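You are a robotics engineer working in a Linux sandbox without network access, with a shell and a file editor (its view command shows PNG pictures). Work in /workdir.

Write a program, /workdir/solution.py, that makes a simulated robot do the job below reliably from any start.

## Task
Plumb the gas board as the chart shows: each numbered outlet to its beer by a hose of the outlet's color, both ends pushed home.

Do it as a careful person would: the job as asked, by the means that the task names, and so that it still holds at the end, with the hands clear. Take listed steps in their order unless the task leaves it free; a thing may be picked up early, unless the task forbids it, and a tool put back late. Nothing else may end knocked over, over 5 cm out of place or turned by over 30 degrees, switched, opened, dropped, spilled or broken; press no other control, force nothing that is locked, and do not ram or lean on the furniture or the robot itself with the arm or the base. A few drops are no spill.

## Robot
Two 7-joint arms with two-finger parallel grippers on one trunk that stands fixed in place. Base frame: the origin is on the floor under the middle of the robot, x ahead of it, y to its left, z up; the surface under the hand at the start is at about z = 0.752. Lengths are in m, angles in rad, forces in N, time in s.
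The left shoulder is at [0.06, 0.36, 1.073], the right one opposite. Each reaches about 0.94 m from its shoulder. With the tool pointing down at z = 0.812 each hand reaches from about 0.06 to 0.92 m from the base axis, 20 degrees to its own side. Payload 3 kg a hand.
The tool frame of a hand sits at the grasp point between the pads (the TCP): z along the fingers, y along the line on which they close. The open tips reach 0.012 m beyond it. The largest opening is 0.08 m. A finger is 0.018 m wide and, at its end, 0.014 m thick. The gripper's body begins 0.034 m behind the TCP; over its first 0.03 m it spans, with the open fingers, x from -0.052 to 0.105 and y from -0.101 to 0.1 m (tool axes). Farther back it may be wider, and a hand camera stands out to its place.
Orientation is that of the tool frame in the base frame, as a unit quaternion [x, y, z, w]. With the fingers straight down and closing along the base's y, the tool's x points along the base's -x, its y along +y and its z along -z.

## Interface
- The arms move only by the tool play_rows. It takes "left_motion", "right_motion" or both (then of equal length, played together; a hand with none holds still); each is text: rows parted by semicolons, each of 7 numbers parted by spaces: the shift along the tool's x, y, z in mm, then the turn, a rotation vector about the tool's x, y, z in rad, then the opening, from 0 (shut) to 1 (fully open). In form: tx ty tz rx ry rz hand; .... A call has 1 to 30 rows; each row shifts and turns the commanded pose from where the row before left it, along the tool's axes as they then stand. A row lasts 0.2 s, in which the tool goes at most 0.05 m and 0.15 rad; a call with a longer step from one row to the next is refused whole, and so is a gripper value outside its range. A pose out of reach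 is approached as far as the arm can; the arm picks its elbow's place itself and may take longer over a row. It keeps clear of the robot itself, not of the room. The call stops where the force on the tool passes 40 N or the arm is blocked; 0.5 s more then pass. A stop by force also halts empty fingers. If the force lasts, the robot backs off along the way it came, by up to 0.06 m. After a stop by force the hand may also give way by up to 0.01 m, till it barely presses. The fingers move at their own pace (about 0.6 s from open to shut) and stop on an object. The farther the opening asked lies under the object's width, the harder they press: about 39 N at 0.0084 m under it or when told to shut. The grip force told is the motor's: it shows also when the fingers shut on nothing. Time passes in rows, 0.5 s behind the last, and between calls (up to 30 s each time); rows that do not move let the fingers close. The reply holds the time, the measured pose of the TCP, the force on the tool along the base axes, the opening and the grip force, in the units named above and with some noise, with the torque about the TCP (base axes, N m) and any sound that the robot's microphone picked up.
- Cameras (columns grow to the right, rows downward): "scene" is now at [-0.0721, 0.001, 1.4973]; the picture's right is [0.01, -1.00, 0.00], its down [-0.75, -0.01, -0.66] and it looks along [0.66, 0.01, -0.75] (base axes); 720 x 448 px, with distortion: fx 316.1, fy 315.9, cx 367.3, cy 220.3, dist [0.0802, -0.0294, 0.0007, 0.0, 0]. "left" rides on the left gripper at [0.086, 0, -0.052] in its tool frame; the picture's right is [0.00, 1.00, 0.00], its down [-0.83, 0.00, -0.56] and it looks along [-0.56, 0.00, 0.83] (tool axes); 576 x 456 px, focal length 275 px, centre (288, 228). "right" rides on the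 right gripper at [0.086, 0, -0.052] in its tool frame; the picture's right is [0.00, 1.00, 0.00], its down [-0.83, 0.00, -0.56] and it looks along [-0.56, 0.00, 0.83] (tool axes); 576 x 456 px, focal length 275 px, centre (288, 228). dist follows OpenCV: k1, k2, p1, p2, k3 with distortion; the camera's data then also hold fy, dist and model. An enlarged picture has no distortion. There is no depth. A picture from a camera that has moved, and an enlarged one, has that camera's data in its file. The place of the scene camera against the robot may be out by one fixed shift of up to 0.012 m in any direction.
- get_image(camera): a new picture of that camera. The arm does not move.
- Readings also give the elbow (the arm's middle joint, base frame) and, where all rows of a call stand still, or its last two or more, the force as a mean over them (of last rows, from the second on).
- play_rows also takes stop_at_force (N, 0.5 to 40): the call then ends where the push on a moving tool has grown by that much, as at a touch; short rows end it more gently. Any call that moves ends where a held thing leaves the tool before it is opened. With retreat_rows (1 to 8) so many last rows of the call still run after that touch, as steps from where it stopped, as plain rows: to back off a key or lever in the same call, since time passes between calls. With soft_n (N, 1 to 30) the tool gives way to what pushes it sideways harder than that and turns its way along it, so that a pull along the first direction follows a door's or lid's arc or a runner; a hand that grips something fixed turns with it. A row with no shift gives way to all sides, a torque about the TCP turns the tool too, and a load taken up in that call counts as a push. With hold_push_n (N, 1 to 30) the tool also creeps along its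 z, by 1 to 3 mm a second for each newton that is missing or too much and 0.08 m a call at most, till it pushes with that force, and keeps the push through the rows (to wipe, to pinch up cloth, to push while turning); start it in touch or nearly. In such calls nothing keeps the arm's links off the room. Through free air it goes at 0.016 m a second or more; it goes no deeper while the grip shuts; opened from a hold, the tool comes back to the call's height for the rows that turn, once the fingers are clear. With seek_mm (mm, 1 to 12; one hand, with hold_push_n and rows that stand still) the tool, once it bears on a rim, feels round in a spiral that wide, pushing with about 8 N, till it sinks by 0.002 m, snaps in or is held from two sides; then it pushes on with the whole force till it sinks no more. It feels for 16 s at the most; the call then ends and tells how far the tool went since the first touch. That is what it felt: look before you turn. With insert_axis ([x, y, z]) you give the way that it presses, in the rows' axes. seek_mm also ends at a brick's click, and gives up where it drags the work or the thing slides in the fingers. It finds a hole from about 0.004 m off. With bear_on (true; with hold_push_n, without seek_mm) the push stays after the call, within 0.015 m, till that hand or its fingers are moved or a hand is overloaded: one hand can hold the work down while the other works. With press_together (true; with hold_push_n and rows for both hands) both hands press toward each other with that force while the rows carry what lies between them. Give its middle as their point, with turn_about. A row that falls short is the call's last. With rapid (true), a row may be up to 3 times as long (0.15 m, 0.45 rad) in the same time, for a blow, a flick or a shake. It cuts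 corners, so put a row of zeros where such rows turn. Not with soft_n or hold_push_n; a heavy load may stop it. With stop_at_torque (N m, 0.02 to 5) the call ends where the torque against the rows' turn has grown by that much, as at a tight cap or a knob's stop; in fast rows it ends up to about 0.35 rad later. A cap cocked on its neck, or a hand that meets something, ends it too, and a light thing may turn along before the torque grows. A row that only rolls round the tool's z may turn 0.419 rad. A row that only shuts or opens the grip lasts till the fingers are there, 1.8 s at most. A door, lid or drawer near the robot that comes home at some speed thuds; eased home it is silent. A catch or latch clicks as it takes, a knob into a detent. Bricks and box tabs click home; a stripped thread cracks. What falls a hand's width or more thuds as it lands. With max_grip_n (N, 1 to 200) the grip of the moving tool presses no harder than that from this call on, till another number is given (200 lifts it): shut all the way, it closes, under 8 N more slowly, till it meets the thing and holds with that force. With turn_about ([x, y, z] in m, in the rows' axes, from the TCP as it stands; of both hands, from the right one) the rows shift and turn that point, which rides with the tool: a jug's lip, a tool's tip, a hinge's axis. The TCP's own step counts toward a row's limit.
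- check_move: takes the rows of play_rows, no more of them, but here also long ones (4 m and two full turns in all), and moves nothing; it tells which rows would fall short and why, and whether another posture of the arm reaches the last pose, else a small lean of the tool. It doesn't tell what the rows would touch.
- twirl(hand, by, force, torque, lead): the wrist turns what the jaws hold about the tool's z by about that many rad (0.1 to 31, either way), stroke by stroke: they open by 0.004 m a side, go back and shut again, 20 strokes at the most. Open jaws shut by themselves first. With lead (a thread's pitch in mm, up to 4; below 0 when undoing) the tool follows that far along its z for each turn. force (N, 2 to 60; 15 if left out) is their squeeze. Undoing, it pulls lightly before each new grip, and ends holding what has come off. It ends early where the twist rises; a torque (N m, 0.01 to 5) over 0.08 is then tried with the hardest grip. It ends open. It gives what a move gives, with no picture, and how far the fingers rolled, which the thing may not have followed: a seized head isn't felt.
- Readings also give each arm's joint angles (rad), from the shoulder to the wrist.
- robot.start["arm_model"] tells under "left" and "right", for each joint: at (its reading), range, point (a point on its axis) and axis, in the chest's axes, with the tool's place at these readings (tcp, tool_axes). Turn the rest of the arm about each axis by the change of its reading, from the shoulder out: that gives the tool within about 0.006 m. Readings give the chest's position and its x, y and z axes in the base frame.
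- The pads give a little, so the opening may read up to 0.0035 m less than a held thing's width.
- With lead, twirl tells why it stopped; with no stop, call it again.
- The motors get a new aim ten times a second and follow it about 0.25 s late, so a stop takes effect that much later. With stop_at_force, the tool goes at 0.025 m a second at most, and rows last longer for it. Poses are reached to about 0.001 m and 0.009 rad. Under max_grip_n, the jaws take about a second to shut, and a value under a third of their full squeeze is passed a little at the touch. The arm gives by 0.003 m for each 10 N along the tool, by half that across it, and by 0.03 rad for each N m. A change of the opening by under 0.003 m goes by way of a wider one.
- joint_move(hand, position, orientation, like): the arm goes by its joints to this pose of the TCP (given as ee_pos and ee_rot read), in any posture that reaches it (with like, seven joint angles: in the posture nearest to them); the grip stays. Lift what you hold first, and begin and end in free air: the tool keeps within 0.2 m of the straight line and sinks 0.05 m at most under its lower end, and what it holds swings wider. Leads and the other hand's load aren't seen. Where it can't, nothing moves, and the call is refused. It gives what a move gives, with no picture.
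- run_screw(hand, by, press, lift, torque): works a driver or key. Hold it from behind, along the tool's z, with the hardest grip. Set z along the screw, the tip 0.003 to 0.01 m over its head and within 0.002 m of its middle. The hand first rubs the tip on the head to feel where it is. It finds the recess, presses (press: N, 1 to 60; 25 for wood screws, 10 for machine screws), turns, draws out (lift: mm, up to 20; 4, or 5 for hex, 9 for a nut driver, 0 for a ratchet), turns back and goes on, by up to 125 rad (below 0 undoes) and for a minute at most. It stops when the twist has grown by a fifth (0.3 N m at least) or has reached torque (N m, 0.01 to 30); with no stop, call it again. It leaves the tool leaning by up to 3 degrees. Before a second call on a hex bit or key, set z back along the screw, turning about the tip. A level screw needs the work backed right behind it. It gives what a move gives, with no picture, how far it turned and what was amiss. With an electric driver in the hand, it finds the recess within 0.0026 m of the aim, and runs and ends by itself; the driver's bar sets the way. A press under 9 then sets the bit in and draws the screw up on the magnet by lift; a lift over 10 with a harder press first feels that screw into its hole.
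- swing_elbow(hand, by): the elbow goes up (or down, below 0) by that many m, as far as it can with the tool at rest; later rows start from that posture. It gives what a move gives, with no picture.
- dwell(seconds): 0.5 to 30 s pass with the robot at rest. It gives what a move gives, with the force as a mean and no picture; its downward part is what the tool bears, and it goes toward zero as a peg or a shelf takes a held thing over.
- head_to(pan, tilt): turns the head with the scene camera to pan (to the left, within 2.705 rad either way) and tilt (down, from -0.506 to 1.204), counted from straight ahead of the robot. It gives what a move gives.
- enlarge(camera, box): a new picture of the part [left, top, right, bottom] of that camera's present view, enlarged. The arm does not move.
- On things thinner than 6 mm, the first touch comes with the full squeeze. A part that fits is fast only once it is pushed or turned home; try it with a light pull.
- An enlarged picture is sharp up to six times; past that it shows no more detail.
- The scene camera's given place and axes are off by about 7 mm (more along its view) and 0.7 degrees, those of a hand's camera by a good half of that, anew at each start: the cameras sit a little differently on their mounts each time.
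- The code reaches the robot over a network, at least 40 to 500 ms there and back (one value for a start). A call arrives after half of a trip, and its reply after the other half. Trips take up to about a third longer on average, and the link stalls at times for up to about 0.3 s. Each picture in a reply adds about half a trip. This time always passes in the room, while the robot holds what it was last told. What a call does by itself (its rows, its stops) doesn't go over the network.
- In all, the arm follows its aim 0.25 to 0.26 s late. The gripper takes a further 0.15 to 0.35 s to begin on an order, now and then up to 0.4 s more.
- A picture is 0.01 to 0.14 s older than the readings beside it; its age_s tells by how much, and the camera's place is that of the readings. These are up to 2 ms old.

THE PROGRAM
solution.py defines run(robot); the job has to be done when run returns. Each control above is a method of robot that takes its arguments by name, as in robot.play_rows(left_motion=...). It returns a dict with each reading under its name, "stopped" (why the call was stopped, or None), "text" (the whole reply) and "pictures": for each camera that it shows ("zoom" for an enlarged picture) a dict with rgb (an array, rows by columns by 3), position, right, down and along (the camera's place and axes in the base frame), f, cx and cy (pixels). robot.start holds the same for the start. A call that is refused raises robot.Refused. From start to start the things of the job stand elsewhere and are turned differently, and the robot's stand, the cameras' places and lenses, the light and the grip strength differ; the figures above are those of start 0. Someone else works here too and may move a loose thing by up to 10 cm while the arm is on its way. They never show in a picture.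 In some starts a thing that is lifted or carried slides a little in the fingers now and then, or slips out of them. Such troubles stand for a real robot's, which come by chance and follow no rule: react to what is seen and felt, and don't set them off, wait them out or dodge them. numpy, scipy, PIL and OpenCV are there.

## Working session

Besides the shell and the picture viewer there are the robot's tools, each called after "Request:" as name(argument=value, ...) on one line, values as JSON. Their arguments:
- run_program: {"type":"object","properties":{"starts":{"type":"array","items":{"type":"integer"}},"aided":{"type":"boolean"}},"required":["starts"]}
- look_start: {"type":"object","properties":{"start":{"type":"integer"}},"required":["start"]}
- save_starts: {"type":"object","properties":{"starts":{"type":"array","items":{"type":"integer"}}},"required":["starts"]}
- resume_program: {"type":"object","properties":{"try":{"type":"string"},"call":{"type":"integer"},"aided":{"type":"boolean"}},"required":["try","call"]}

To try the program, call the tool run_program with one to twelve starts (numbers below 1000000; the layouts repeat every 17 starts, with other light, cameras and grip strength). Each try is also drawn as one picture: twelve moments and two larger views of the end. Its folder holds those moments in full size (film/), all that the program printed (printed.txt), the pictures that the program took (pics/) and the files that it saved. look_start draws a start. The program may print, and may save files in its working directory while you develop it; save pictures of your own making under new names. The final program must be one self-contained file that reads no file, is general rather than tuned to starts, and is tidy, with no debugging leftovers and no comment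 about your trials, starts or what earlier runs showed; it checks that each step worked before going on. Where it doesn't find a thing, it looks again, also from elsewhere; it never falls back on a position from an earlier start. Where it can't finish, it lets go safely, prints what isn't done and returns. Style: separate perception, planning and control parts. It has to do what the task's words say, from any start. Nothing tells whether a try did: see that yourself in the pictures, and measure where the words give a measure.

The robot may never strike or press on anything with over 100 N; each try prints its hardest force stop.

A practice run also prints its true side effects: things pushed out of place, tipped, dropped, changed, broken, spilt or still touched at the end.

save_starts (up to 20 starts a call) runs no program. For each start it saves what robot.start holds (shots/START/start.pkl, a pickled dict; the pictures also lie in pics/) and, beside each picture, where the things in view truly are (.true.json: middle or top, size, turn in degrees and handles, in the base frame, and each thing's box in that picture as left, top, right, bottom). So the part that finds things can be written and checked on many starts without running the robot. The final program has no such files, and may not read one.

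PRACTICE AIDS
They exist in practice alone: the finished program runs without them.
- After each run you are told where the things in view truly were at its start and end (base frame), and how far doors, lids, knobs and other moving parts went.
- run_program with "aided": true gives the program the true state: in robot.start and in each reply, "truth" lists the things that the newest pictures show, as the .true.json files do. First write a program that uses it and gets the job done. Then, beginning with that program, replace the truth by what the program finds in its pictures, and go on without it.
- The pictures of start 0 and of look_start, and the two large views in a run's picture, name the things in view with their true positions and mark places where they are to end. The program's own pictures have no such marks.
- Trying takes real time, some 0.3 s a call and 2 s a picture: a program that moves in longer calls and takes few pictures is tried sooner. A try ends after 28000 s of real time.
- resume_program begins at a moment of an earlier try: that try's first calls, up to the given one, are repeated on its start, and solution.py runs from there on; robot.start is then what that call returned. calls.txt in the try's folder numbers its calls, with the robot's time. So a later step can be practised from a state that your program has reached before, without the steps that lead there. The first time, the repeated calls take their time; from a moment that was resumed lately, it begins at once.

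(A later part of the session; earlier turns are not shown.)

```bash
cd /workdir/dev; cat p3_chart.py p4_plug.py
```

```text
# ----------------------------------------------------------------------------------------------
# Perception: the chart
# ----------------------------------------------------------------------------------------------

@dataclass
class Line:
    """One row of the chart: the socket at either bar, and the colour of the hose."""
    number: int
    sockets: tuple
    colour: str
    seated: set = field(default_factory=set)     # the bars at which its plug is home


def find_chart(view, board):
    """The chart's frame by its coloured boxes and lines, or None."""
    left, right = NUMBER_Y + NUMBER_HALF[0], NUMBER_Y - NUMBER_HALF[0]
    end = NAME_Y + NAME_HALF[0]
    along = np.linspace(end + 0.005, right - 0.015, 4)
    inked = [(left - 0.005, 0), (right + 0.005, 0)] + [(y, -LINE_DROP) for y in along]
    blank = [(left + 0.005, 0), (right - 0.008, 0.005), (end - 0.006, -LINE_DROP)]
    blank += [(y, -0.02) for y in (NUMBER_Y, along[1], along[2])]
    spots = np.array([[0, y, row + z] for y, z in inked + blank for row in ROW_Z])
    signs = np.repeat([1, -1], len(spots) // 2) / (len(spots) // 2)
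    ink = cv2.blur(label_strength(view.rgb, OUTLETS), (5, 5))

    def frames(tries):
        feet = board.apply(np.insert(tries[:, :2], 2, -PLATE_THICKNESS, axis=1))
        return feet, board.R @ turn(np.outer(tries[:, 2], UP)) @ turn(np.outer(tries[:, 3], ACROSS))

    def score(tries):
        feet, axes = frames(tries)
        return view.sample(spots @ axes.transpose(0, 2, 1) + feet[:, None], ink) @ signs

    tries = np.array(list(itertools.product(np.arange(0.14, 0.42, 0.008), np.arange(-0.2, 0.2, 0.008),
                                            np.radians(np.arange(-30, 31, 3)), [CHART_LEAN])))
    best = tries[np.concatenate([score(part) for part in np.array_split(tries, 10)]).argmax()]
    best = climb(score, best, np.diag([0.005, 0.005, 0.03, 0.02]), (200,) * 8)[0][None]
    return Pose(*(part[0] for part in frames(best))) if score(best)[0] > 0.2 else None


def patch(view, middle, right, up, half):
    """An upright picture of a flat rectangle in the room."""
    across, down = np.meshgrid(*(np.arange(-h, h, 0.0004) for h in half))
    return view.sample(middle + across[..., None] * right - down[..., None] * up)


def lettering(rgb, dark):
    """The print on a patch, cut to its extent and brought to one size and contrast."""
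    grey = rgb.min(-1).astype(np.float32) * (-1 if dark else 1)
    ink = ramp(grey, *np.percentile(grey, (35, 97)) + [0, 1])
    rows, columns = (np.flatnonzero((ink > 0.6).sum(axis) > 2) for axis in (1, 0))
    if min(len(rows), len(columns)) < 4:
        return np.zeros((24, 96), np.float32)
    ink = ink[rows[0]:rows[-1] + 1, columns[0]:columns[-1] + 1]
    return ndimage.gaussian_filter(cv2.resize(ink, (96, 24), interpolation=cv2.INTER_AREA), (1, 1.2))


def likeness(a, b):
    """How well two prints agree, strip by strip, so that other letter widths do no harm."""
    def strip(image, first):
        part = image[:, first:first + 16].ravel()
        return unit(part - part.mean())

    return np.mean([max(strip(a, first) @ strip(b, other)
                        for other in range(max(first - 5, 0), min(first + 5, 80) + 1))
                    for first in range(0, 81, 8)])


def pair_up(ours, theirs):
    """For each of our prints the index of its like among theirs; None if that's in doubt."""
    table = np.array([[likeness(a, b) for b in theirs] for a in ours])
    rows, match = linear_sum_assignment(-table)
    own = table[rows, match]
    swap_loss = own[:, None] + own - table[:, match] - table[:, match].T + np.eye(len(own))
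    return match if swap_loss.min() > 0.1 and own.mean() > 0.5 else None


def read_chart(chart_view, chart, board_view, board):
    """The chart's lines, by matching its numbers and names with the labels; None if unreadable."""
    def printed(y, half):
        return [patch(chart_view, chart.apply([0, y, z]), -chart.R[:, 1], chart.R[:, 2],
                      np.array(half) - 0.003) for z in ROW_Z]

    def labelled(bar):
        return [patch(board_view, board.apply([x, LABEL_Y[bar], BAR_TOP]), -board.R[:, 1], board.R[:, 0],
                      np.array(LABEL_HALF[bar][::-1]) - 0.002) for x in SOCKET_X]

    numbers, outlets = printed(NUMBER_Y, NUMBER_HALF), labelled(OUTLETS)
    matches = [pair_up(*([lettering(rgb, dark) for rgb in group] for group in groups))
               for groups, dark in (((numbers, outlets), False),
                                    ((printed(NAME_Y, NAME_HALF), labelled(BEERS)), True))]
    if any(match is None for match in matches):
        return None
    reds = [rgb[..., 0].mean() > rgb[..., 2].mean() for rgb in outlets]
    return [Line(row + 1, (outlet, beer), "red" if reds[outlet] else "blue")
            for row, (outlet, beer) in enumerate(zip(*matches))]


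# ----------------------------------------------------------------------------------------------
# Perception: plugs
# ----------------------------------------------------------------------------------------------

HEX_CORNERS, HEX_FACES = (turn(np.outer(np.radians(np.arange(first, 360, 60)), ALONG))[:, :, 1]
                          for first in (0, 30))


@dataclass
class Plug:
    pose: Pose
    colour: str
    score: float


def part_maps(rgb, colour):
    """How much each pixel looks like hose of this colour, like a plug's body and like brass."""
    r, g, b = np.moveaxis(rgb.astype(np.float32), -1, 0) + 10
    top = np.maximum(r, b)
    body = ramp(abs(r - b) / top, 0.42, 0.22) * ramp(top, 170, 100)
    body = np.maximum(body, ramp(top, 45, 28))
    brass = ramp((g - b) / g, 0.35, 0.65) * ramp(g / r, 0.62, 0.72) * ramp(r, 32, 55)
    return np.dstack([hose_colours(rgb)[colour], body, brass])


def soften(image):
    return cv2.blur(cv2.blur(image, (3, 3)), (3, 3))


def edge_map(rgb):
    """The colour gradient's tensor (xx, xy, yy), with dark parts weighted up."""
    dy, dx = np.gradient(soften(4 * np.sqrt(rgb.astype(np.float32) + 4)), axis=(0, 1))
    return np.dstack([np.einsum("ijk,ijk->ij", a, b) for a, b in ((dx, dx), (dx, dy), (dy, dy))])


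class PlugSights:
    """Many poses of a plug as one view sees them. Vectors are in each plug's own frame."""

    def __init__(self, view, centres, axes):
        self.view, self.centres, self.axes = view, centres, axes
        self.sight = unit(np.einsum("nji,nj->ni", axes, view.pose.p - centres))
        self.toward = unit(self.sight * [0, 1, 1])
        self.side = np.cross(ALONG, self.toward)
        self.ahead = np.cross(self.sight, self.side)
        # The nearest points where the body is seen to meet the boot and the stem.
        surface = BODY_FLAT / (self.toward @ HEX_FACES.T).max(1, keepdims=True)
        from_front = self.sight[:, :1] > 0
        self.heel = np.where(from_front, surface, BOOT_RADIUS) * self.toward - BODY_HALF * ALONG
        self.neck = np.where(from_front, STEM_RADIUS, surface) * self.toward + BODY_HALF * ALONG

    def pixels(self, points):
        return self.view.project(points @ self.axes.transpose(0, 2, 1) + self.centres[:, None])

    def edges(self):
        """The plug's edges (pose, edge, end, xyz) and how plainly each shows."""
        shown = ramp(self.sight @ HEX_FACES.T, 0.02, 0.15)
        front, back = (ramp(sign * self.sight[:, :1], 0.05, 0.2) for sign in (1, -1))
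        ring, half = BODY_RADIUS * HEX_CORNERS, BODY_HALF * ALONG
        rim = np.stack([ring, np.roll(ring, -1, 0)], 1)
        body = np.concatenate([np.stack([ring - half, ring + half], 1), rim + half, rim - half])
        weights = [a + b - 1.4 * a * b for a, b in
                   ((shown, np.roll(shown, 1, 1)), (shown, front), (shown, back))]
        shoulder = (TIP_X - 0.002) * ALONG
        end = TIP_X * ALONG - TIP_FLAT * np.sign(self.sight[:, :1]) * self.toward
        base = half + np.clip(-self.sight[:, :1], 0, 1) * 0.01 * ALONG
        stem = [(end - 0.0015 * self.side, end + 0.0015 * self.side)]
        stem += [(base + out, shoulder + out) for out in STEM_RADIUS * np.array([self.side, -self.side])]
        stem = np.moveaxis(np.array(stem), 2, 0)
        return (np.concatenate([np.broadcast_to(body, (len(stem), *body.shape)), stem], 1),
                np.concatenate(weights + [np.tile([4.0, 1.5, 1.5], (len(stem), 1))], 1))

    def edge_score(self, edge_image):
        edges, weights = self.edges()
        ends = self.pixels(edges.reshape(len(edges), -1, 3)).reshape(len(edges), -1, 2, 2)
        way = ends[:, :, 1] - ends[:, :, 0]
        tx, ty = np.moveaxis(unit(way), -1, 0)
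        contrast = 0
        for t in (0.17, 0.5, 0.83):
            xx, xy, yy = np.moveaxis(values_at(edge_image, ends[:, :, 0] + t * way), -1, 0)
            across = np.sqrt(abs(xx * ty * ty - 2 * xy * tx * ty + yy * tx * tx))
            along = np.sqrt(abs(xx + yy - across ** 2))
            contrast = contrast + (across - along) / (across + along + 2.5) / 3
        weights = weights * np.linalg.norm(way, axis=-1)
        return (contrast * weights).sum(1) / weights.sum(1)

    def spots(self, maps, origins, aheads, sides):
        """The three part maps, averaged over spots at these offsets from the origins."""
        points = [origin + a * self.ahead + s * self.side
                  for origin in origins for a in aheads for s in sides]
        return values_at(maps, self.pixels(np.stack(points, 1))).mean(1).T

    def part_score(self, maps):
        """Near 1 where boot, body and stem each show their colour, and nothing beside them does."""
        middle = [self.heel * (1 - t) + self.neck * t for t in (0.15, 0.5, 0.85)]
        boot = self.spots(maps, [self.heel], (-0.002, -0.005), (-0.0015, 0.0015))[0]
        hose, body, _ = self.spots(maps, middle, (0,), (-0.004, 0, 0.004))
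        stem = self.spots(maps, [self.neck], (0.003, 0.008), (-0.002, 0.002))
        found = np.array([boot, body - hose, stem[2] - stem[0] - stem[1]])
        beside = (self.spots(maps, middle[1:2], (-0.005, 0.005), (-0.0125, 0.0125))[1]
                  + self.spots(maps, [self.heel], (-0.005,), (-0.008, 0.008))[0])
        return 0.2 * (found.sum(0) + found[:2].min(0) + 1 - beside)

    def junction_score(self, maps, step):
        """How sharply the body's colour gives way to the boot's and to the stem's."""
        def rise(origin, way):
            outer, inner = (self.spots(maps, [origin], (sign * way,), (-0.0012, 0.0012)) for sign in (1, -1))
            return outer - inner

        return (rise(self.heel, -2 * step)[0] + rise(self.neck, 2 * step)[2]) / 2


def fit_plug(views, colour, start, spread, steps=(0.0008, 0.0004)):
    """The plug's pose near a start that best matches the views, searched from coarse to fine.

    The rows of spread are the shifts (base axes) and turns (the plug's own) to be tried.
    """
    mean, scatter = np.zeros(len(spread)), np.eye(len(spread))

    def poses(amounts):
        change = amounts @ spread
        return start.p + change[:, :3], start.R @ turn(change[:, 3:])

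    def scores(amounts):
        for part, maps, edge_image in parts:
            sights = PlugSights(part, *poses(amounts))
            yield (sights.edge_score(edge_image) + 0.5 * sights.part_score(maps)
                   + 0.2 * sights.junction_score(maps, step))

    def merit(amounts):
        return sum(scores(amounts)) / len(views) - 0.002 * (amounts ** 2).sum(1)

    counts = (900, 400, 300, 200, 200, 200, 200)
    for step in steps:
        reach = 0.036 + 2 * np.linalg.norm(scatter.T @ spread[:, :3])
        parts = [view.around(poses(mean[None])[0][0], reach, step) for view in views]
        parts = [(part, soften(part_maps(part.rgb, colour)), edge_map(part.rgb)) for part in parts]
        mean, scatter = climb(merit, mean, scatter, counts)
        counts = (200,) * 8
    centres, axes = poses(mean[None])
    return Plug(Pose(centres[0], axes[0]), colour, float(min(scores(mean[None]))[0]))


def spread_of(shifts, roll, pitch, yaw):
    """For fit_plug: these shifts, and turns of about these sizes."""
    rows = [[*shift, 0, 0, 0] for shift in shifts] + list(np.diag([0, 0, 0, roll, pitch, yaw]))
    return np.array([row for row in rows if np.any(row)], float)


def guess_plugs(view, plane, grid, colour, most):
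    """Rough poses, best first, of plugs that seem to lie in a plane's grid."""
    maps = cv2.blur(part_maps(view.rgb, colour), (3, 3))
    points = plane.apply(grid.points(0.0))
    hose, body, _ = np.moveaxis(view.sample(points, maps), -1, 0)
    boots = points[(hose > 0.4) & (ndimage.maximum_filter(body, int(0.016 / grid.step)) > 0.5)]
    if not len(boots):
        return []
    axes = plane.R @ turn(np.outer(np.radians(np.arange(0, 360, 12)), UP))
    centres = boots + 0.017 * axes[:, None, :, 0]
    scores = np.array([PlugSights(view, row, np.tile(R, (len(row), 1, 1))).part_score(maps)
                       for row, R in zip(centres, axes)])
    guesses = []
    while len(guesses) < most and scores.max() > 0.45:
        k, n = np.unravel_index(scores.argmax(), scores.shape)
        guesses.append(Pose(centres[k, n], axes[k]))
        scores[:, np.linalg.norm(boots - boots[n], axis=1) < 0.009] = 0
        scores[np.linalg.norm(centres - centres[k, n], axis=2) < 0.009] = 0
    return guesses


def seek_plugs(views, colour, low, high, rises, most=4):
    """The plugs in a box that views from different places agree on.

    rises is the range of the angle by which they may point above the level.
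    """
    maps = [cv2.blur(part_maps(view.rgb, colour), (3, 3)) for view in views]

    def agreed(points):
        return np.min([view.sample(points, image) for view, image in zip(views, maps)], 0)

    grid = Grid(low, high, 0.003)
    cells = np.vstack([grid.points(z) for z in np.arange(low[2], high[2], grid.step)])
    boots = cells[agreed(cells)[..., 0] > 0.4]
    if not len(boots):
        return []
    boots = boots[::len(boots) // 8000 + 1]
    axes = np.array([turn(UP * heading) @ turn(-ACROSS * rise) for rise in np.arange(*rises, 0.22)
                     for heading in np.arange(0, 2 * np.pi, 0.22 / np.cos(rise))])
    bodies, stems = (boots[:, None] + reach * axes[:, :, 0] for reach in (0.016, 0.035))
    likely = agreed(stems)[..., 2] + agreed(bodies) @ [-2, 0.5, -1]
    n, k = np.unravel_index(np.argsort(-likely, None)[:3000], likely.shape)
    centres, axes = bodies[n, k], axes[k]
    scores = np.mean([PlugSights(view, centres, axes).part_score(image) for view, image in zip(views, maps)], 0)
    plugs = []
    while len(plugs) < most and scores.max() > 0.4:
        best = scores.argmax()
        spread = spread_of(np.eye(3) * 0.003, 0.4, 0.15, 0.15)
        plugs.append(fit_plug(views, colour, Pose(centres[best], axes[best]), spread))
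        scores[np.linalg.norm(centres - centres[best], axis=1) < 0.014] = 0
    return [plug for plug in plugs if plug.score > 0.58]
```

```bash
cd /workdir/dev; cat p4_q_hose.py p5_arm.py
```

```text
# ----------------------------------------------------------------------------------------------
# Perception: hoses that lie, hang, are held or are plugged in
# ----------------------------------------------------------------------------------------------

PLUG_SEEN = 0.68                     # the least score of a plug in plain view


@dataclass
class Spot:
    """A place where a lying hose may be taken; the pose's x runs along it."""
    pose: Pose
    colour: str
    on_plug: bool
    uncovered: bool                  # the hose shows unbroken from one plug to the other
    from_end: float = 0.0


def straight_stretches(points):
    """Poses along the thin, straight parts of a level cloud of points."""
    tree, poses = cKDTree(points), []
    for seed in points[::6]:
        near = points[tree.query_ball_point(seed, 0.012)]
        middle = near.mean(0)
        if len(near) > 20 and all(np.linalg.norm(middle - pose.p) > 0.008 for pose in poses):
            spreads, ways = np.linalg.eigh(np.cov(near[:, :2].T))
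            if spreads[0] < 0.003 ** 2 and spreads[1] > 0.0055 ** 2:
                poses.append(Pose(middle, turn(UP * heading_of(ways[:, 1]))))
    return poses


def survey(view, floor, low, high):
    """The spots on hoses that lie on a part of a level floor, and points on all that lies there."""
    spots, litter = [], [np.zeros((0, 3))]
    grid = Grid(low, high, 0.0015)
    points = floor.apply(grid.points(TUBE_RADIUS))
    lying = spread_of(np.eye(3)[:2] * 0.003, 0.1, 0, 0.2)
    outline = np.vstack([corners((-0.008, 0, 0.008), (-0.007, 0.007), (0,)),
                         corners((0.018, TIP_X), (0,), (0,))])
    for colour, strength in hose_colours(view.sample(points)).items():
        guesses = guess_plugs(view, floor.shifted(UP * BODY_FLAT), Grid(low, high, 0.002), colour, 10)
        plugs = [fit_plug([view], colour, guess, lying, (0.0007,)) for guess in guesses]
        plugs = [plug for plug in plugs if plug.score > 0.55]
        litter += [plug.pose.apply(outline) for plug in plugs]
        pieces, count = ndimage.label(ndimage.binary_dilation(strength > 0.4), np.ones((3, 3)))
        for piece in (points[(pieces == k + 1) & (strength > 0.4)] for k in range(count)):
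            if len(piece) < 25:
                continue
            litter.append(piece)
            ends = [plug for plug in plugs
                    if np.linalg.norm(piece - plug.pose.apply([-0.02, 0, 0]), axis=1).min() < 0.012]
            spots += [Spot(plug.pose, colour, True, len(ends) == 2)
                      for plug in ends if plug.score > PLUG_SEEN]
            if len(piece) > (100 if ends else 400):
                spots += [Spot(pose, colour, False, len(ends) == 2,
                               min([0.15] + [np.linalg.norm(pose.p - plug.pose.p) for plug in ends]))
                          for pose in straight_stretches(piece)]
    return spots, np.vstack(litter)


def fit_tube(views, colour, start):
    """A stretch of hose near a start as the views show it, or None."""
    depths = [cv2.distanceTransform((hose_colours(view.rgb)[colour] > 0.4).astype(np.uint8), cv2.DIST_L2, 3)
              * view.pose.local(start.p)[2] / (view.f * TUBE_RADIUS) for view in views]
    x = np.linspace(-0.01, 0.01, 5)

    def score(tries):
        side, up, yaw = tries.T[..., None]
        points = start.apply(np.stack(np.broadcast_arrays(x, side + yaw * x, up), -1))
        inside = [np.minimum(view.sample(points, depth), 1.3).mean(1) for view, depth in zip(views, depths)]
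        return np.mean(inside, 0) - (up[:, 0] / 0.03) ** 2

    best = climb(score, np.zeros(3), np.diag([0.004, 0.003, 0.15]), (300,) * 6)[0]
    return start.nudged([0, *best[:2]], UP * best[2]) if score(best[None])[0] > 0.6 else None


def refit_spot(views, spot):
    """A spot's pose by close views, or None if the hose isn't there."""
    if not spot.on_plug:
        return fit_tube(views, spot.colour, spot.pose)
    plug = fit_plug(views, spot.colour, spot.pose, spread_of(np.eye(3) * 0.003, 0.3, 0.1, 0.1))
    return plug.pose if plug.score > PLUG_SEEN else None


def hanging_plug(views, colour, near):
    """The lowest plug that hangs about a point, or None."""
    plugs = seek_plugs(views, colour, near - [0.13, 0.11, 0.08], near + [0.13, 0.11, 0.12], (-1.45, -0.3))
    return max(plugs, key=lambda plug: plug.score - 5 * plug.pose.p[2], default=None)


def centred(held):
    """A plug's pose in the tool frame as the jaws leave it: midway between them and along them."""
    flat = np.array([1.0, 0.0, 1.0])
    return frame_along(held.p * flat, unit(held.R[:, 0] * flat), -UP)


def held_plug(view, tool, colour, expected):
    """The pose of the plug between the fingers, in the tool frame; None if none shows there."""
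    def fit(shift, pitch):
        spread = spread_of(np.diag([shift, 0.001, shift]) @ tool.R.T, 0.4, pitch, 0.01)
        return fit_plug([view], colour, tool @ expected, spread, (0.0006, 0.0003, 0.0002))

    stayed, slid = fit(0.001, 0.04), fit(0.005, 0.2)
    plug = slid if slid.score > stayed.score + 0.04 else stayed
    return centred(tool.inverse() @ plug.pose) if plug.score > 0.5 else None


# ----------------------------------------------------------------------------------------------
# Planning: the arms' postures
# ----------------------------------------------------------------------------------------------

class Arm:
    """One arm's kinematics, for many postures (rows of joint angles) at once."""

    def __init__(self, start, hand):
        model = start["arm_model"][hand]
        chest = Pose(np.array(start["chest position"]), np.array(start["chest axes"]).T)
        self.side = SIDE[HANDS.index(hand)]
        self.known = np.array(model["at"])
        self.low, self.high = np.array(model["range"]).T
        self.points, self.axes = chest.apply(model["point"]), unit(model["axis"]) @ chest.R.T
        self.tool = chest @ Pose(np.array(model["tcp"]), np.array(model["tool_axes"]).T)

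    def place(self, q):
        """The joints' places, the tool's places and axes, and the Jacobians."""
        turns = turn(((q - self.known)[..., None] * self.axes).reshape(-1, 3)).reshape(-1, 7, 3, 3)
        p, R = np.zeros((len(q), 3)), np.tile(np.eye(3), (len(q), 1, 1))
        joints, axes = np.zeros((2, len(q), 7, 3))
        for k, (point, axis) in enumerate(zip(self.points, self.axes)):
            joints[:, k], axes[:, k] = p + R @ point, R @ axis
            R = R @ turns[:, k]
            p = joints[:, k] - R @ point
        p = p + R @ self.tool.p
        jacobians = np.concatenate([np.cross(axes, p[:, None] - joints), axes], 2).transpose(0, 2, 1)
        return joints, p, R @ self.tool.R, jacobians

    def steer(self, q, goal, steps):
        """Move toward a pose by the least joint motion, as the arm does; also how far off it stays."""
        for _ in range(steps):
            _, p, R, J = self.place(q)
            miss = np.hstack([goal.p - p, Rotation.from_matrix(goal.R @ R.transpose(0, 2, 1)).as_rotvec()])
            Jt = J.transpose(0, 2, 1)
            change = (Jt @ np.linalg.solve(J @ Jt + 1e-4 * np.eye(6), miss[..., None]))[..., 0]
            change /= np.maximum(1, abs(change).max(1, keepdims=True) / 0.4)
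            q = np.clip(q + change, self.low, self.high)
        return q, np.linalg.norm(miss * [1, 1, 1, 0.2, 0.2, 0.2], axis=1)

    def ease(self, q):
        """About 1 for a free posture; 0 at a joint's end, a singularity, or with a link astray."""
        joints, _, _, J = self.place(q)
        elbow, wrist = joints[:, 3], joints[:, 4]
        return np.min([np.minimum(q - self.low, self.high - q).min(1) / 0.4,
                       (np.linalg.svd(J, compute_uv=False)[:, -1] - 0.02) / 0.08,
                       (elbow[:, 2] - 1.05) / 0.1, (wrist[:, 2] - 0.89) / 0.05,
                       (self.side * elbow[:, 1] - 0.12) / 0.1, (elbow[:, 0] + 0.15) / 0.1], 0)

    def follow(self, q, poses):
        """The least ease on the way through the poses from each posture, and where each ends."""
        least = self.ease(q)
        for pose in glide([poses])[0]:
            q, miss = self.steer(q, pose, 3)
            least = np.minimum(least, np.where(miss < 0.003, self.ease(q), -1))
        return least, q

    def best_posture(self, poses, now):
        """The posture at the first pose from which the rest goes easiest, and that ease."""
        seeds = np.random.default_rng(0).uniform([-1, -1, -1, 1, -2, 0.3, self.low[6]],
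                                                 [1.5, 1, 1, 2.6, 2, 2, self.high[6]], (48, 7))
        q, miss = self.steer(np.vstack([now, seeds]), poses[0], 25)
        q = q[(miss < 0.001) & (self.ease(q) > 0)]
        if not len(q):
            return now, -1.0
        least = self.follow(q, poses)[0]
        best = np.argmax(np.minimum(least, 1) - 0.04 * np.linalg.norm(q - now, axis=1))
        return q[best], least[best]
```

```bash
cd /workdir/dev; cat p6_plan.py p7_ctl.py
```

```text
# ----------------------------------------------------------------------------------------------
# Planning: grasps and ways
# ----------------------------------------------------------------------------------------------

PARKED = {hand: tool_down([0.36, side * 0.55, 1.05], 0) for hand, side in zip(HANDS, SIDE)}
PARKED_POSTURE = (-0.2, -0.63, -0.3, 2.7, -0.2, 1.06, -0.37)     # the elbow is out of the head's view
IDEAL_HOLD = frame_along(ALONG * 0.002, ALONG, -UP)              # the plug in the tool frame


def other(hand):
    return HANDS[1 - HANDS.index(hand)]


def side_of(hand):
    return SIDE[HANDS.index(hand)]


def looking_at(target, distance, heading, pitch=0.0, roll=0.0):
    """The tool pose from which the hand camera has the target in the middle of its picture."""
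    tool = tool_down(np.zeros(3), heading, pitch, roll)
    return tool.shifted(target - (tool @ CAMERA).apply(UP * distance))


def fit_for_pushing(held):
    """Whether a plug so held (in the tool frame) can be pushed home with the hand clear."""
    return (held is not None and -0.0035 < held.p[0] < 0.009 and -0.008 < held.p[2] < 0.0135
            and np.radians(-10) < np.arcsin(held.R[2, 0]) < np.radians(30))


@dataclass
class Grasp:
    spot: Spot
    hand: str
    heading: float                   # of the tool against the spot
    pitch: float

    @property
    def opening(self):
        return 0.030 if self.spot.on_plug else 0.018

    def tool(self, place):
        """The tool's pose for the spot at this place: the tips just clear of what it lies on."""
        tips = FINGER_TIP * np.cos(self.pitch) + FINGER_HALF_WIDTH * abs(np.sin(self.pitch))
        rise = tips + (0.0015 - BODY_FLAT if self.spot.on_plug else 0.0003 - TUBE_RADIUS)
        return frame_along(place.p, place.R[:, 0], UP) @ tool_down([-0.002, 0, rise], self.heading, self.pitch)


class Planner:
    """Chooses the hands' poses, given the board, the chart and the arms."""

    def __init__(self, arms, board, chart):
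        self.arms, self.board, self.chart = arms, board, chart
        self.table = board.shifted(-UP * PLATE_THICKNESS)
        self.fixtures = [(board, box) for box in BOARD_PARTS.values()] + [(chart, CHART_PANEL)]

    def clearance(self, tool, opening):
        """The least distance between the hand and the fixtures; none or less where they meet."""
        (x0, x1), (y0, y1), (z0, z1) = PALM
        points = [corners(np.linspace(x0, x1, 17), np.linspace(y0, y1, 21), (z1, z1 - 0.03, z1 - 0.08, z0))]
        for z, flare in ((FINGER_TIP - 0.002, 0), (0, 0), (-0.012, 0.002), (-0.024, 0.01)):
            half = opening / 2 + FINGER_THICKNESS + flare
            points.append(corners((-FINGER_HALF_WIDTH, FINGER_HALF_WIDTH), np.linspace(-half, half, 7), (z,)))
        points = tool.apply(np.vstack(points))
        return min(np.linalg.norm(local - np.clip(local, *np.transpose(box)), axis=1).min()
                   for local, box in ((frame.local(points), box) for frame, box in self.fixtures))

    @staticmethod
    def finger_room(grasp, litter):
        """The least distance between the fingers' footprints and whatever else lies there."""
        x, y, _ = abs(grasp.spot.pose.local(litter) + [0.002, 0, 0]).T
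        beside = np.hypot(np.maximum(x - FINGER_HALF_WIDTH, 0),
                          np.maximum(y - grasp.opening / 2 - FINGER_THICKNESS, 0))
        own = y < (0.011 if grasp.spot.on_plug else 0.006 + 0.2 * x)
        return beside[~own].min(initial=0.02)

    def picking_way(self, grasp):
        """High above, two places to look from, the grasp, and up till the hose hangs free."""
        tool = grasp.tool(grasp.spot.pose)
        high = Pose(np.array([min(tool.p[0], 0.68), tool.p[1], self.table.p[2] + 0.35]), tool.R)
        aside = tool.R[:, 1] * np.copysign(0.07, tool.R[:, 1] @ (self.board.p - 0.3 * ALONG - tool.p))
        return [high, tool.shifted(UP * 0.11 + aside), tool.shifted(UP * 0.045), tool,
                tool.shifted(UP * 0.1), high]

    def choose_grasp(self, spots, litter, postures, failed):
        """The best grasp with room and in reach: uncovered hoses first, and plugs before tubes."""
        def merit(grasp):
            spot = grasp.spot
            tried = sum(np.linalg.norm(spot.pose.p - place) < 0.02 for place in failed)
            return (2 * spot.uncovered + 1.5 * spot.on_plug - 2 * tried - 8 * spot.from_end - spot.pose.p[0]
                    + 100 * min(self.finger_room(grasp, litter), 0.008) - 0.5 * abs(grasp.pitch - 0.2))

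        grasps = [Grasp(spot, HANDS[int(self.board.local(spot.pose.p)[1] < 0)], heading, pitch)
                  for spot in spots for heading in ((np.pi,) if spot.on_plug else (0, np.pi))
                  for pitch in (0.2, 0.0, 0.38)]
        grasps = [grasp for grasp in grasps if self.finger_room(grasp, litter) > 0.002
                  and (grasp.spot.on_plug or grasp.spot.from_end > 0.035)]
        for grasp in sorted(grasps, key=merit, reverse=True):
            way = self.picking_way(grasp)
            if (all(self.clearance(pose, grasp.opening) > 0.002 for pose in way[1:4])
                    and self.arms[grasp.hand].best_posture(way, postures[grasp.hand])[1] > 0.25):
                return grasp
        return None

    def showing(self, hand):
        """The frame of a plug that is held up for the other hand, and about where the free one hangs."""
        top = self.board.nudged([-0.08, side_of(hand) * 0.05, 0.44], UP * np.pi)
        return top, top.apply([-0.05, 0, -0.185])

    def approach(self, hand):
        """The direction in which a hand comes up to a hanging plug."""
        return -side_of(hand) * self.board.R[:, 1]

    def facing_way(self, hand, near):
        """Above and aside of a hanging plug, two places to look from, and at the plug."""
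        way = self.approach(hand)
        tool = frame_along(near, -UP, way)
        return [tool_down(near - 0.26 * way + 0.06 * UP, heading_of(way), -0.8),
                *(tool.shifted(-0.16 * way + x * self.board.R[:, 0]) for x in (-0.045, 0.045)), tool]

    def mouth(self, bar, socket):
        """The frame of a plug whose tip is at a socket's mouth."""
        return self.board.nudged([SOCKET_X[socket], SIDE[bar] * (SOCKET_Y - TIP_X), SOCKET_Z],
                                 UP * SIDE[bar] * np.pi / 2)

    def entry(self, hand, line, held):
        """The mouth's frame for a hand's plug, rolled toward the robot as far as room and reach ask."""
        bar = HANDS.index(hand)
        mouth = self.mouth(bar, line.sockets[bar])

        def merit(roll):
            tool = mouth.nudged(rotvec=-ALONG * SIDE[bar] * roll) @ held.inverse()
            way = [tool.shifted(UP * 0.15), tool]
            ease = self.arms[hand].best_posture(way, np.array(PARKED_POSTURE))[1]
            return min(self.clearance(tool, 0.02) / 0.008, ease / 0.7, 1) - 0.3 * roll

        return mouth.nudged(rotvec=-ALONG * SIDE[bar] * max((0, 0.09, 0.17, 0.25), key=merit))

    @staticmethod
    def hovering(entry):
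        """The frames of a plug well above, and just above, its place in front of the mouth."""
        return [entry.nudged(-ALONG * 0.012).shifted(UP * height) for height in (0.185, 0.06, 0.025)]

    def waiting(self, hand, first_entry):
        """The frames of the second plug while the first comes down: across from it, leaning off."""
        frame = Pose(first_entry.p, self.board.R).nudged([0, side_of(hand) * 0.2, 0], UP * side_of(hand) * np.pi / 2)
        return [frame.shifted(UP * height).nudged(rotvec=ACROSS * 0.44) for height in (0.185, 0.12, 0.105)]


# ----------------------------------------------------------------------------------------------
# Control: arms, grippers and cameras
# ----------------------------------------------------------------------------------------------

def as_rows(poses, opening):
    """The rows that lead from the first pose through the others."""
    rows = [[*(1000 * a.local(b.p)), *turn_between(a, b), opening / 0.08] for a, b in zip(poses, poses[1:])]
    return ";".join(" ".join(f"{v:.5f}" for v in row) for row in rows)


class Body:
    """The arms and cameras. Every move starts from the measured pose, so errors don't add up."""

    def __init__(self, robot):
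        self.robot = robot
        self.reading = robot.start
        self.arms = {hand: Arm(robot.start, hand) for hand in HANDS}
        self.grip = {hand: 0.08 for hand in HANDS}
        self.mount_error = {}
        self.overview = None

    def call(self, control, **arguments):
        try:
            return getattr(self.robot, control)(**arguments)
        except self.robot.Refused as refusal:
            raise Setback(f"the robot refused {control}: {refusal}") from refusal

    def pose(self, hand):
        return Pose(np.array(self.reading[hand + "_ee_pos"], float),
                    Rotation.from_quat(self.reading[hand + "_ee_rot"]).as_matrix())

    def posture(self, hand):
        return np.array(self.reading[hand + "_joint angles"], float)

    def opening(self, hand):
        return self.reading[hand + "_opening"]

    def force(self, hand):
        return np.array(self.reading.get(hand + "_mean force", self.reading[hand + "_contact_force"]))

    def look(self, camera, box=None):
        if box is None:
            picture = self.call("get_image", camera=camera)["pictures"][camera]
        else:
            picture = self.call("enlarge", camera=camera, box=[int(v) for v in box])["pictures"]["zoom"]
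        return View(picture, self.mount_error.get(camera))

    def turn_head(self, pan, tilt):
        self.reading = self.call("head_to", pan=pan, tilt=tilt)
        self.overview = self.look("scene")

    def look_closely(self, points):
        """The scene camera's picture, enlarged to hold the points."""
        pixels = np.clip(self.overview.project(points), 0, self.overview.rgb.shape[1::-1])
        return self.look("scene", [*pixels.min(0), *pixels.max(0)])

    def play(self, paths, **options):
        """Run row poses, the first being where each hand is. True if all got to their last."""
        for first in range(0, max(map(len, paths.values())) - 1, 30):
            rows = {hand + "_motion": as_rows(path[first:first + 31], self.grip[hand])
                    for hand, path in paths.items()}
            self.reading = self.call("play_rows", **rows, **options)
            if self.reading["stopped"] or "out of reach" in self.reading["text"]:
                return False
        return True

    def try_move(self, goals, rest=0, stride=0.045, **options):
        """Take each hand through its list of poses, then rest for so many rows."""
        paths = glide([[self.pose(hand), *poses] for hand, poses in goals.items()], stride)
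        return self.play({hand: [self.pose(hand), *path, *path[-1:] * rest]
                          for hand, path in zip(goals, paths)}, **options)

    def move(self, goals, **options):
        if not self.try_move(goals, **options):
            raise Setback(f"a move of the {' and '.join(goals)} hand was cut short")

    def settle(self, hand, goal):
        """Go to a pose near by, to a fraction of a millimetre."""
        self.move({hand: [goal]})
        for _ in range(2):
            miss = goal.p - self.pose(hand).p
            if np.linalg.norm(miss) > 0.0007:
                self.step(hand, 0.6 * miss)

    def step(self, hand, shift, **options):
        return self.try_move({hand: [self.pose(hand).shifted(shift)]}, **options)

    def hold_still(self, hand, rows=1, **options):
        self.play({hand: [self.pose(hand)] * (rows + 1)}, **options)

    def set_grip(self, hand, opening):
        self.grip[hand] = opening
        self.hold_still(hand)

    def swing(self, hand, goal, posture):
        """Go to a pose by the joints, through free air."""
        self.reading = self.call("joint_move", hand=hand, position=goal.p.tolist(),
                                 orientation=Rotation.from_matrix(goal.R).as_quat().tolist(),
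                                 like=[float(q) for q in posture])
        if self.reading["stopped"]:
            raise Setback(f"a swing of the {hand} arm was cut short")

    def set_out(self, hand, way):
        """Go to the first pose of a way, in a posture from which the rest of it is easy."""
        arm, now = self.arms[hand], self.posture(hand)
        posture, ease = arm.best_posture(way, now)
        if arm.follow(now[None], [self.pose(hand), *way])[0][0] > min(ease - 0.1, 0.7):
            self.move({hand: way[:1]})
        else:
            self.swing(hand, way[0], posture)

    def park(self, hand):
        pose = self.pose(hand)
        if pose.p[2] < 1.0:
            self.try_move({hand: [pose.shifted([min(0, 0.7 - pose.p[0]), 0, 1.03 - pose.p[2]])]})
        if gap(pose, PARKED[hand])[0] > 0.02 or abs(self.posture(hand) - PARKED_POSTURE).max() > 0.4:
            try:
                self.swing(hand, PARKED[hand], PARKED_POSTURE)
            except Setback:
                self.move({hand: [PARKED[hand]]})

    def relax(self, hand):
        """Give way until the hand bears next to nothing."""
        for _ in range(3):
            self.hold_still(hand, 2)
            if np.linalg.norm(self.force(hand)) < 3:
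                break
            self.step(hand, self.force(hand) / 3500)

    def push_home(self, hand, axis, travel):
        """Push the held plug along an axis till it latches. True if it then stands a light pull."""
        self.step(hand, axis * (travel + 0.006), stride=0.002, stop_at_force=16)
        if "snap" not in str(self.reading.get("heard")):
            self.hold_still(hand, 2, hold_push_n=25, seek_mm=4,
                            insert_axis=(axis @ self.pose(hand).R).tolist())
        self.relax(hand)
        before, bearing = self.pose(hand).p, self.force(hand)
        self.step(hand, -axis * 0.003, rest=3)
        fast = (before - self.pose(hand).p) @ axis < 0.0015 and (self.force(hand) - bearing) @ axis > 3
        self.step(hand, axis * 0.003)
        return fast
```

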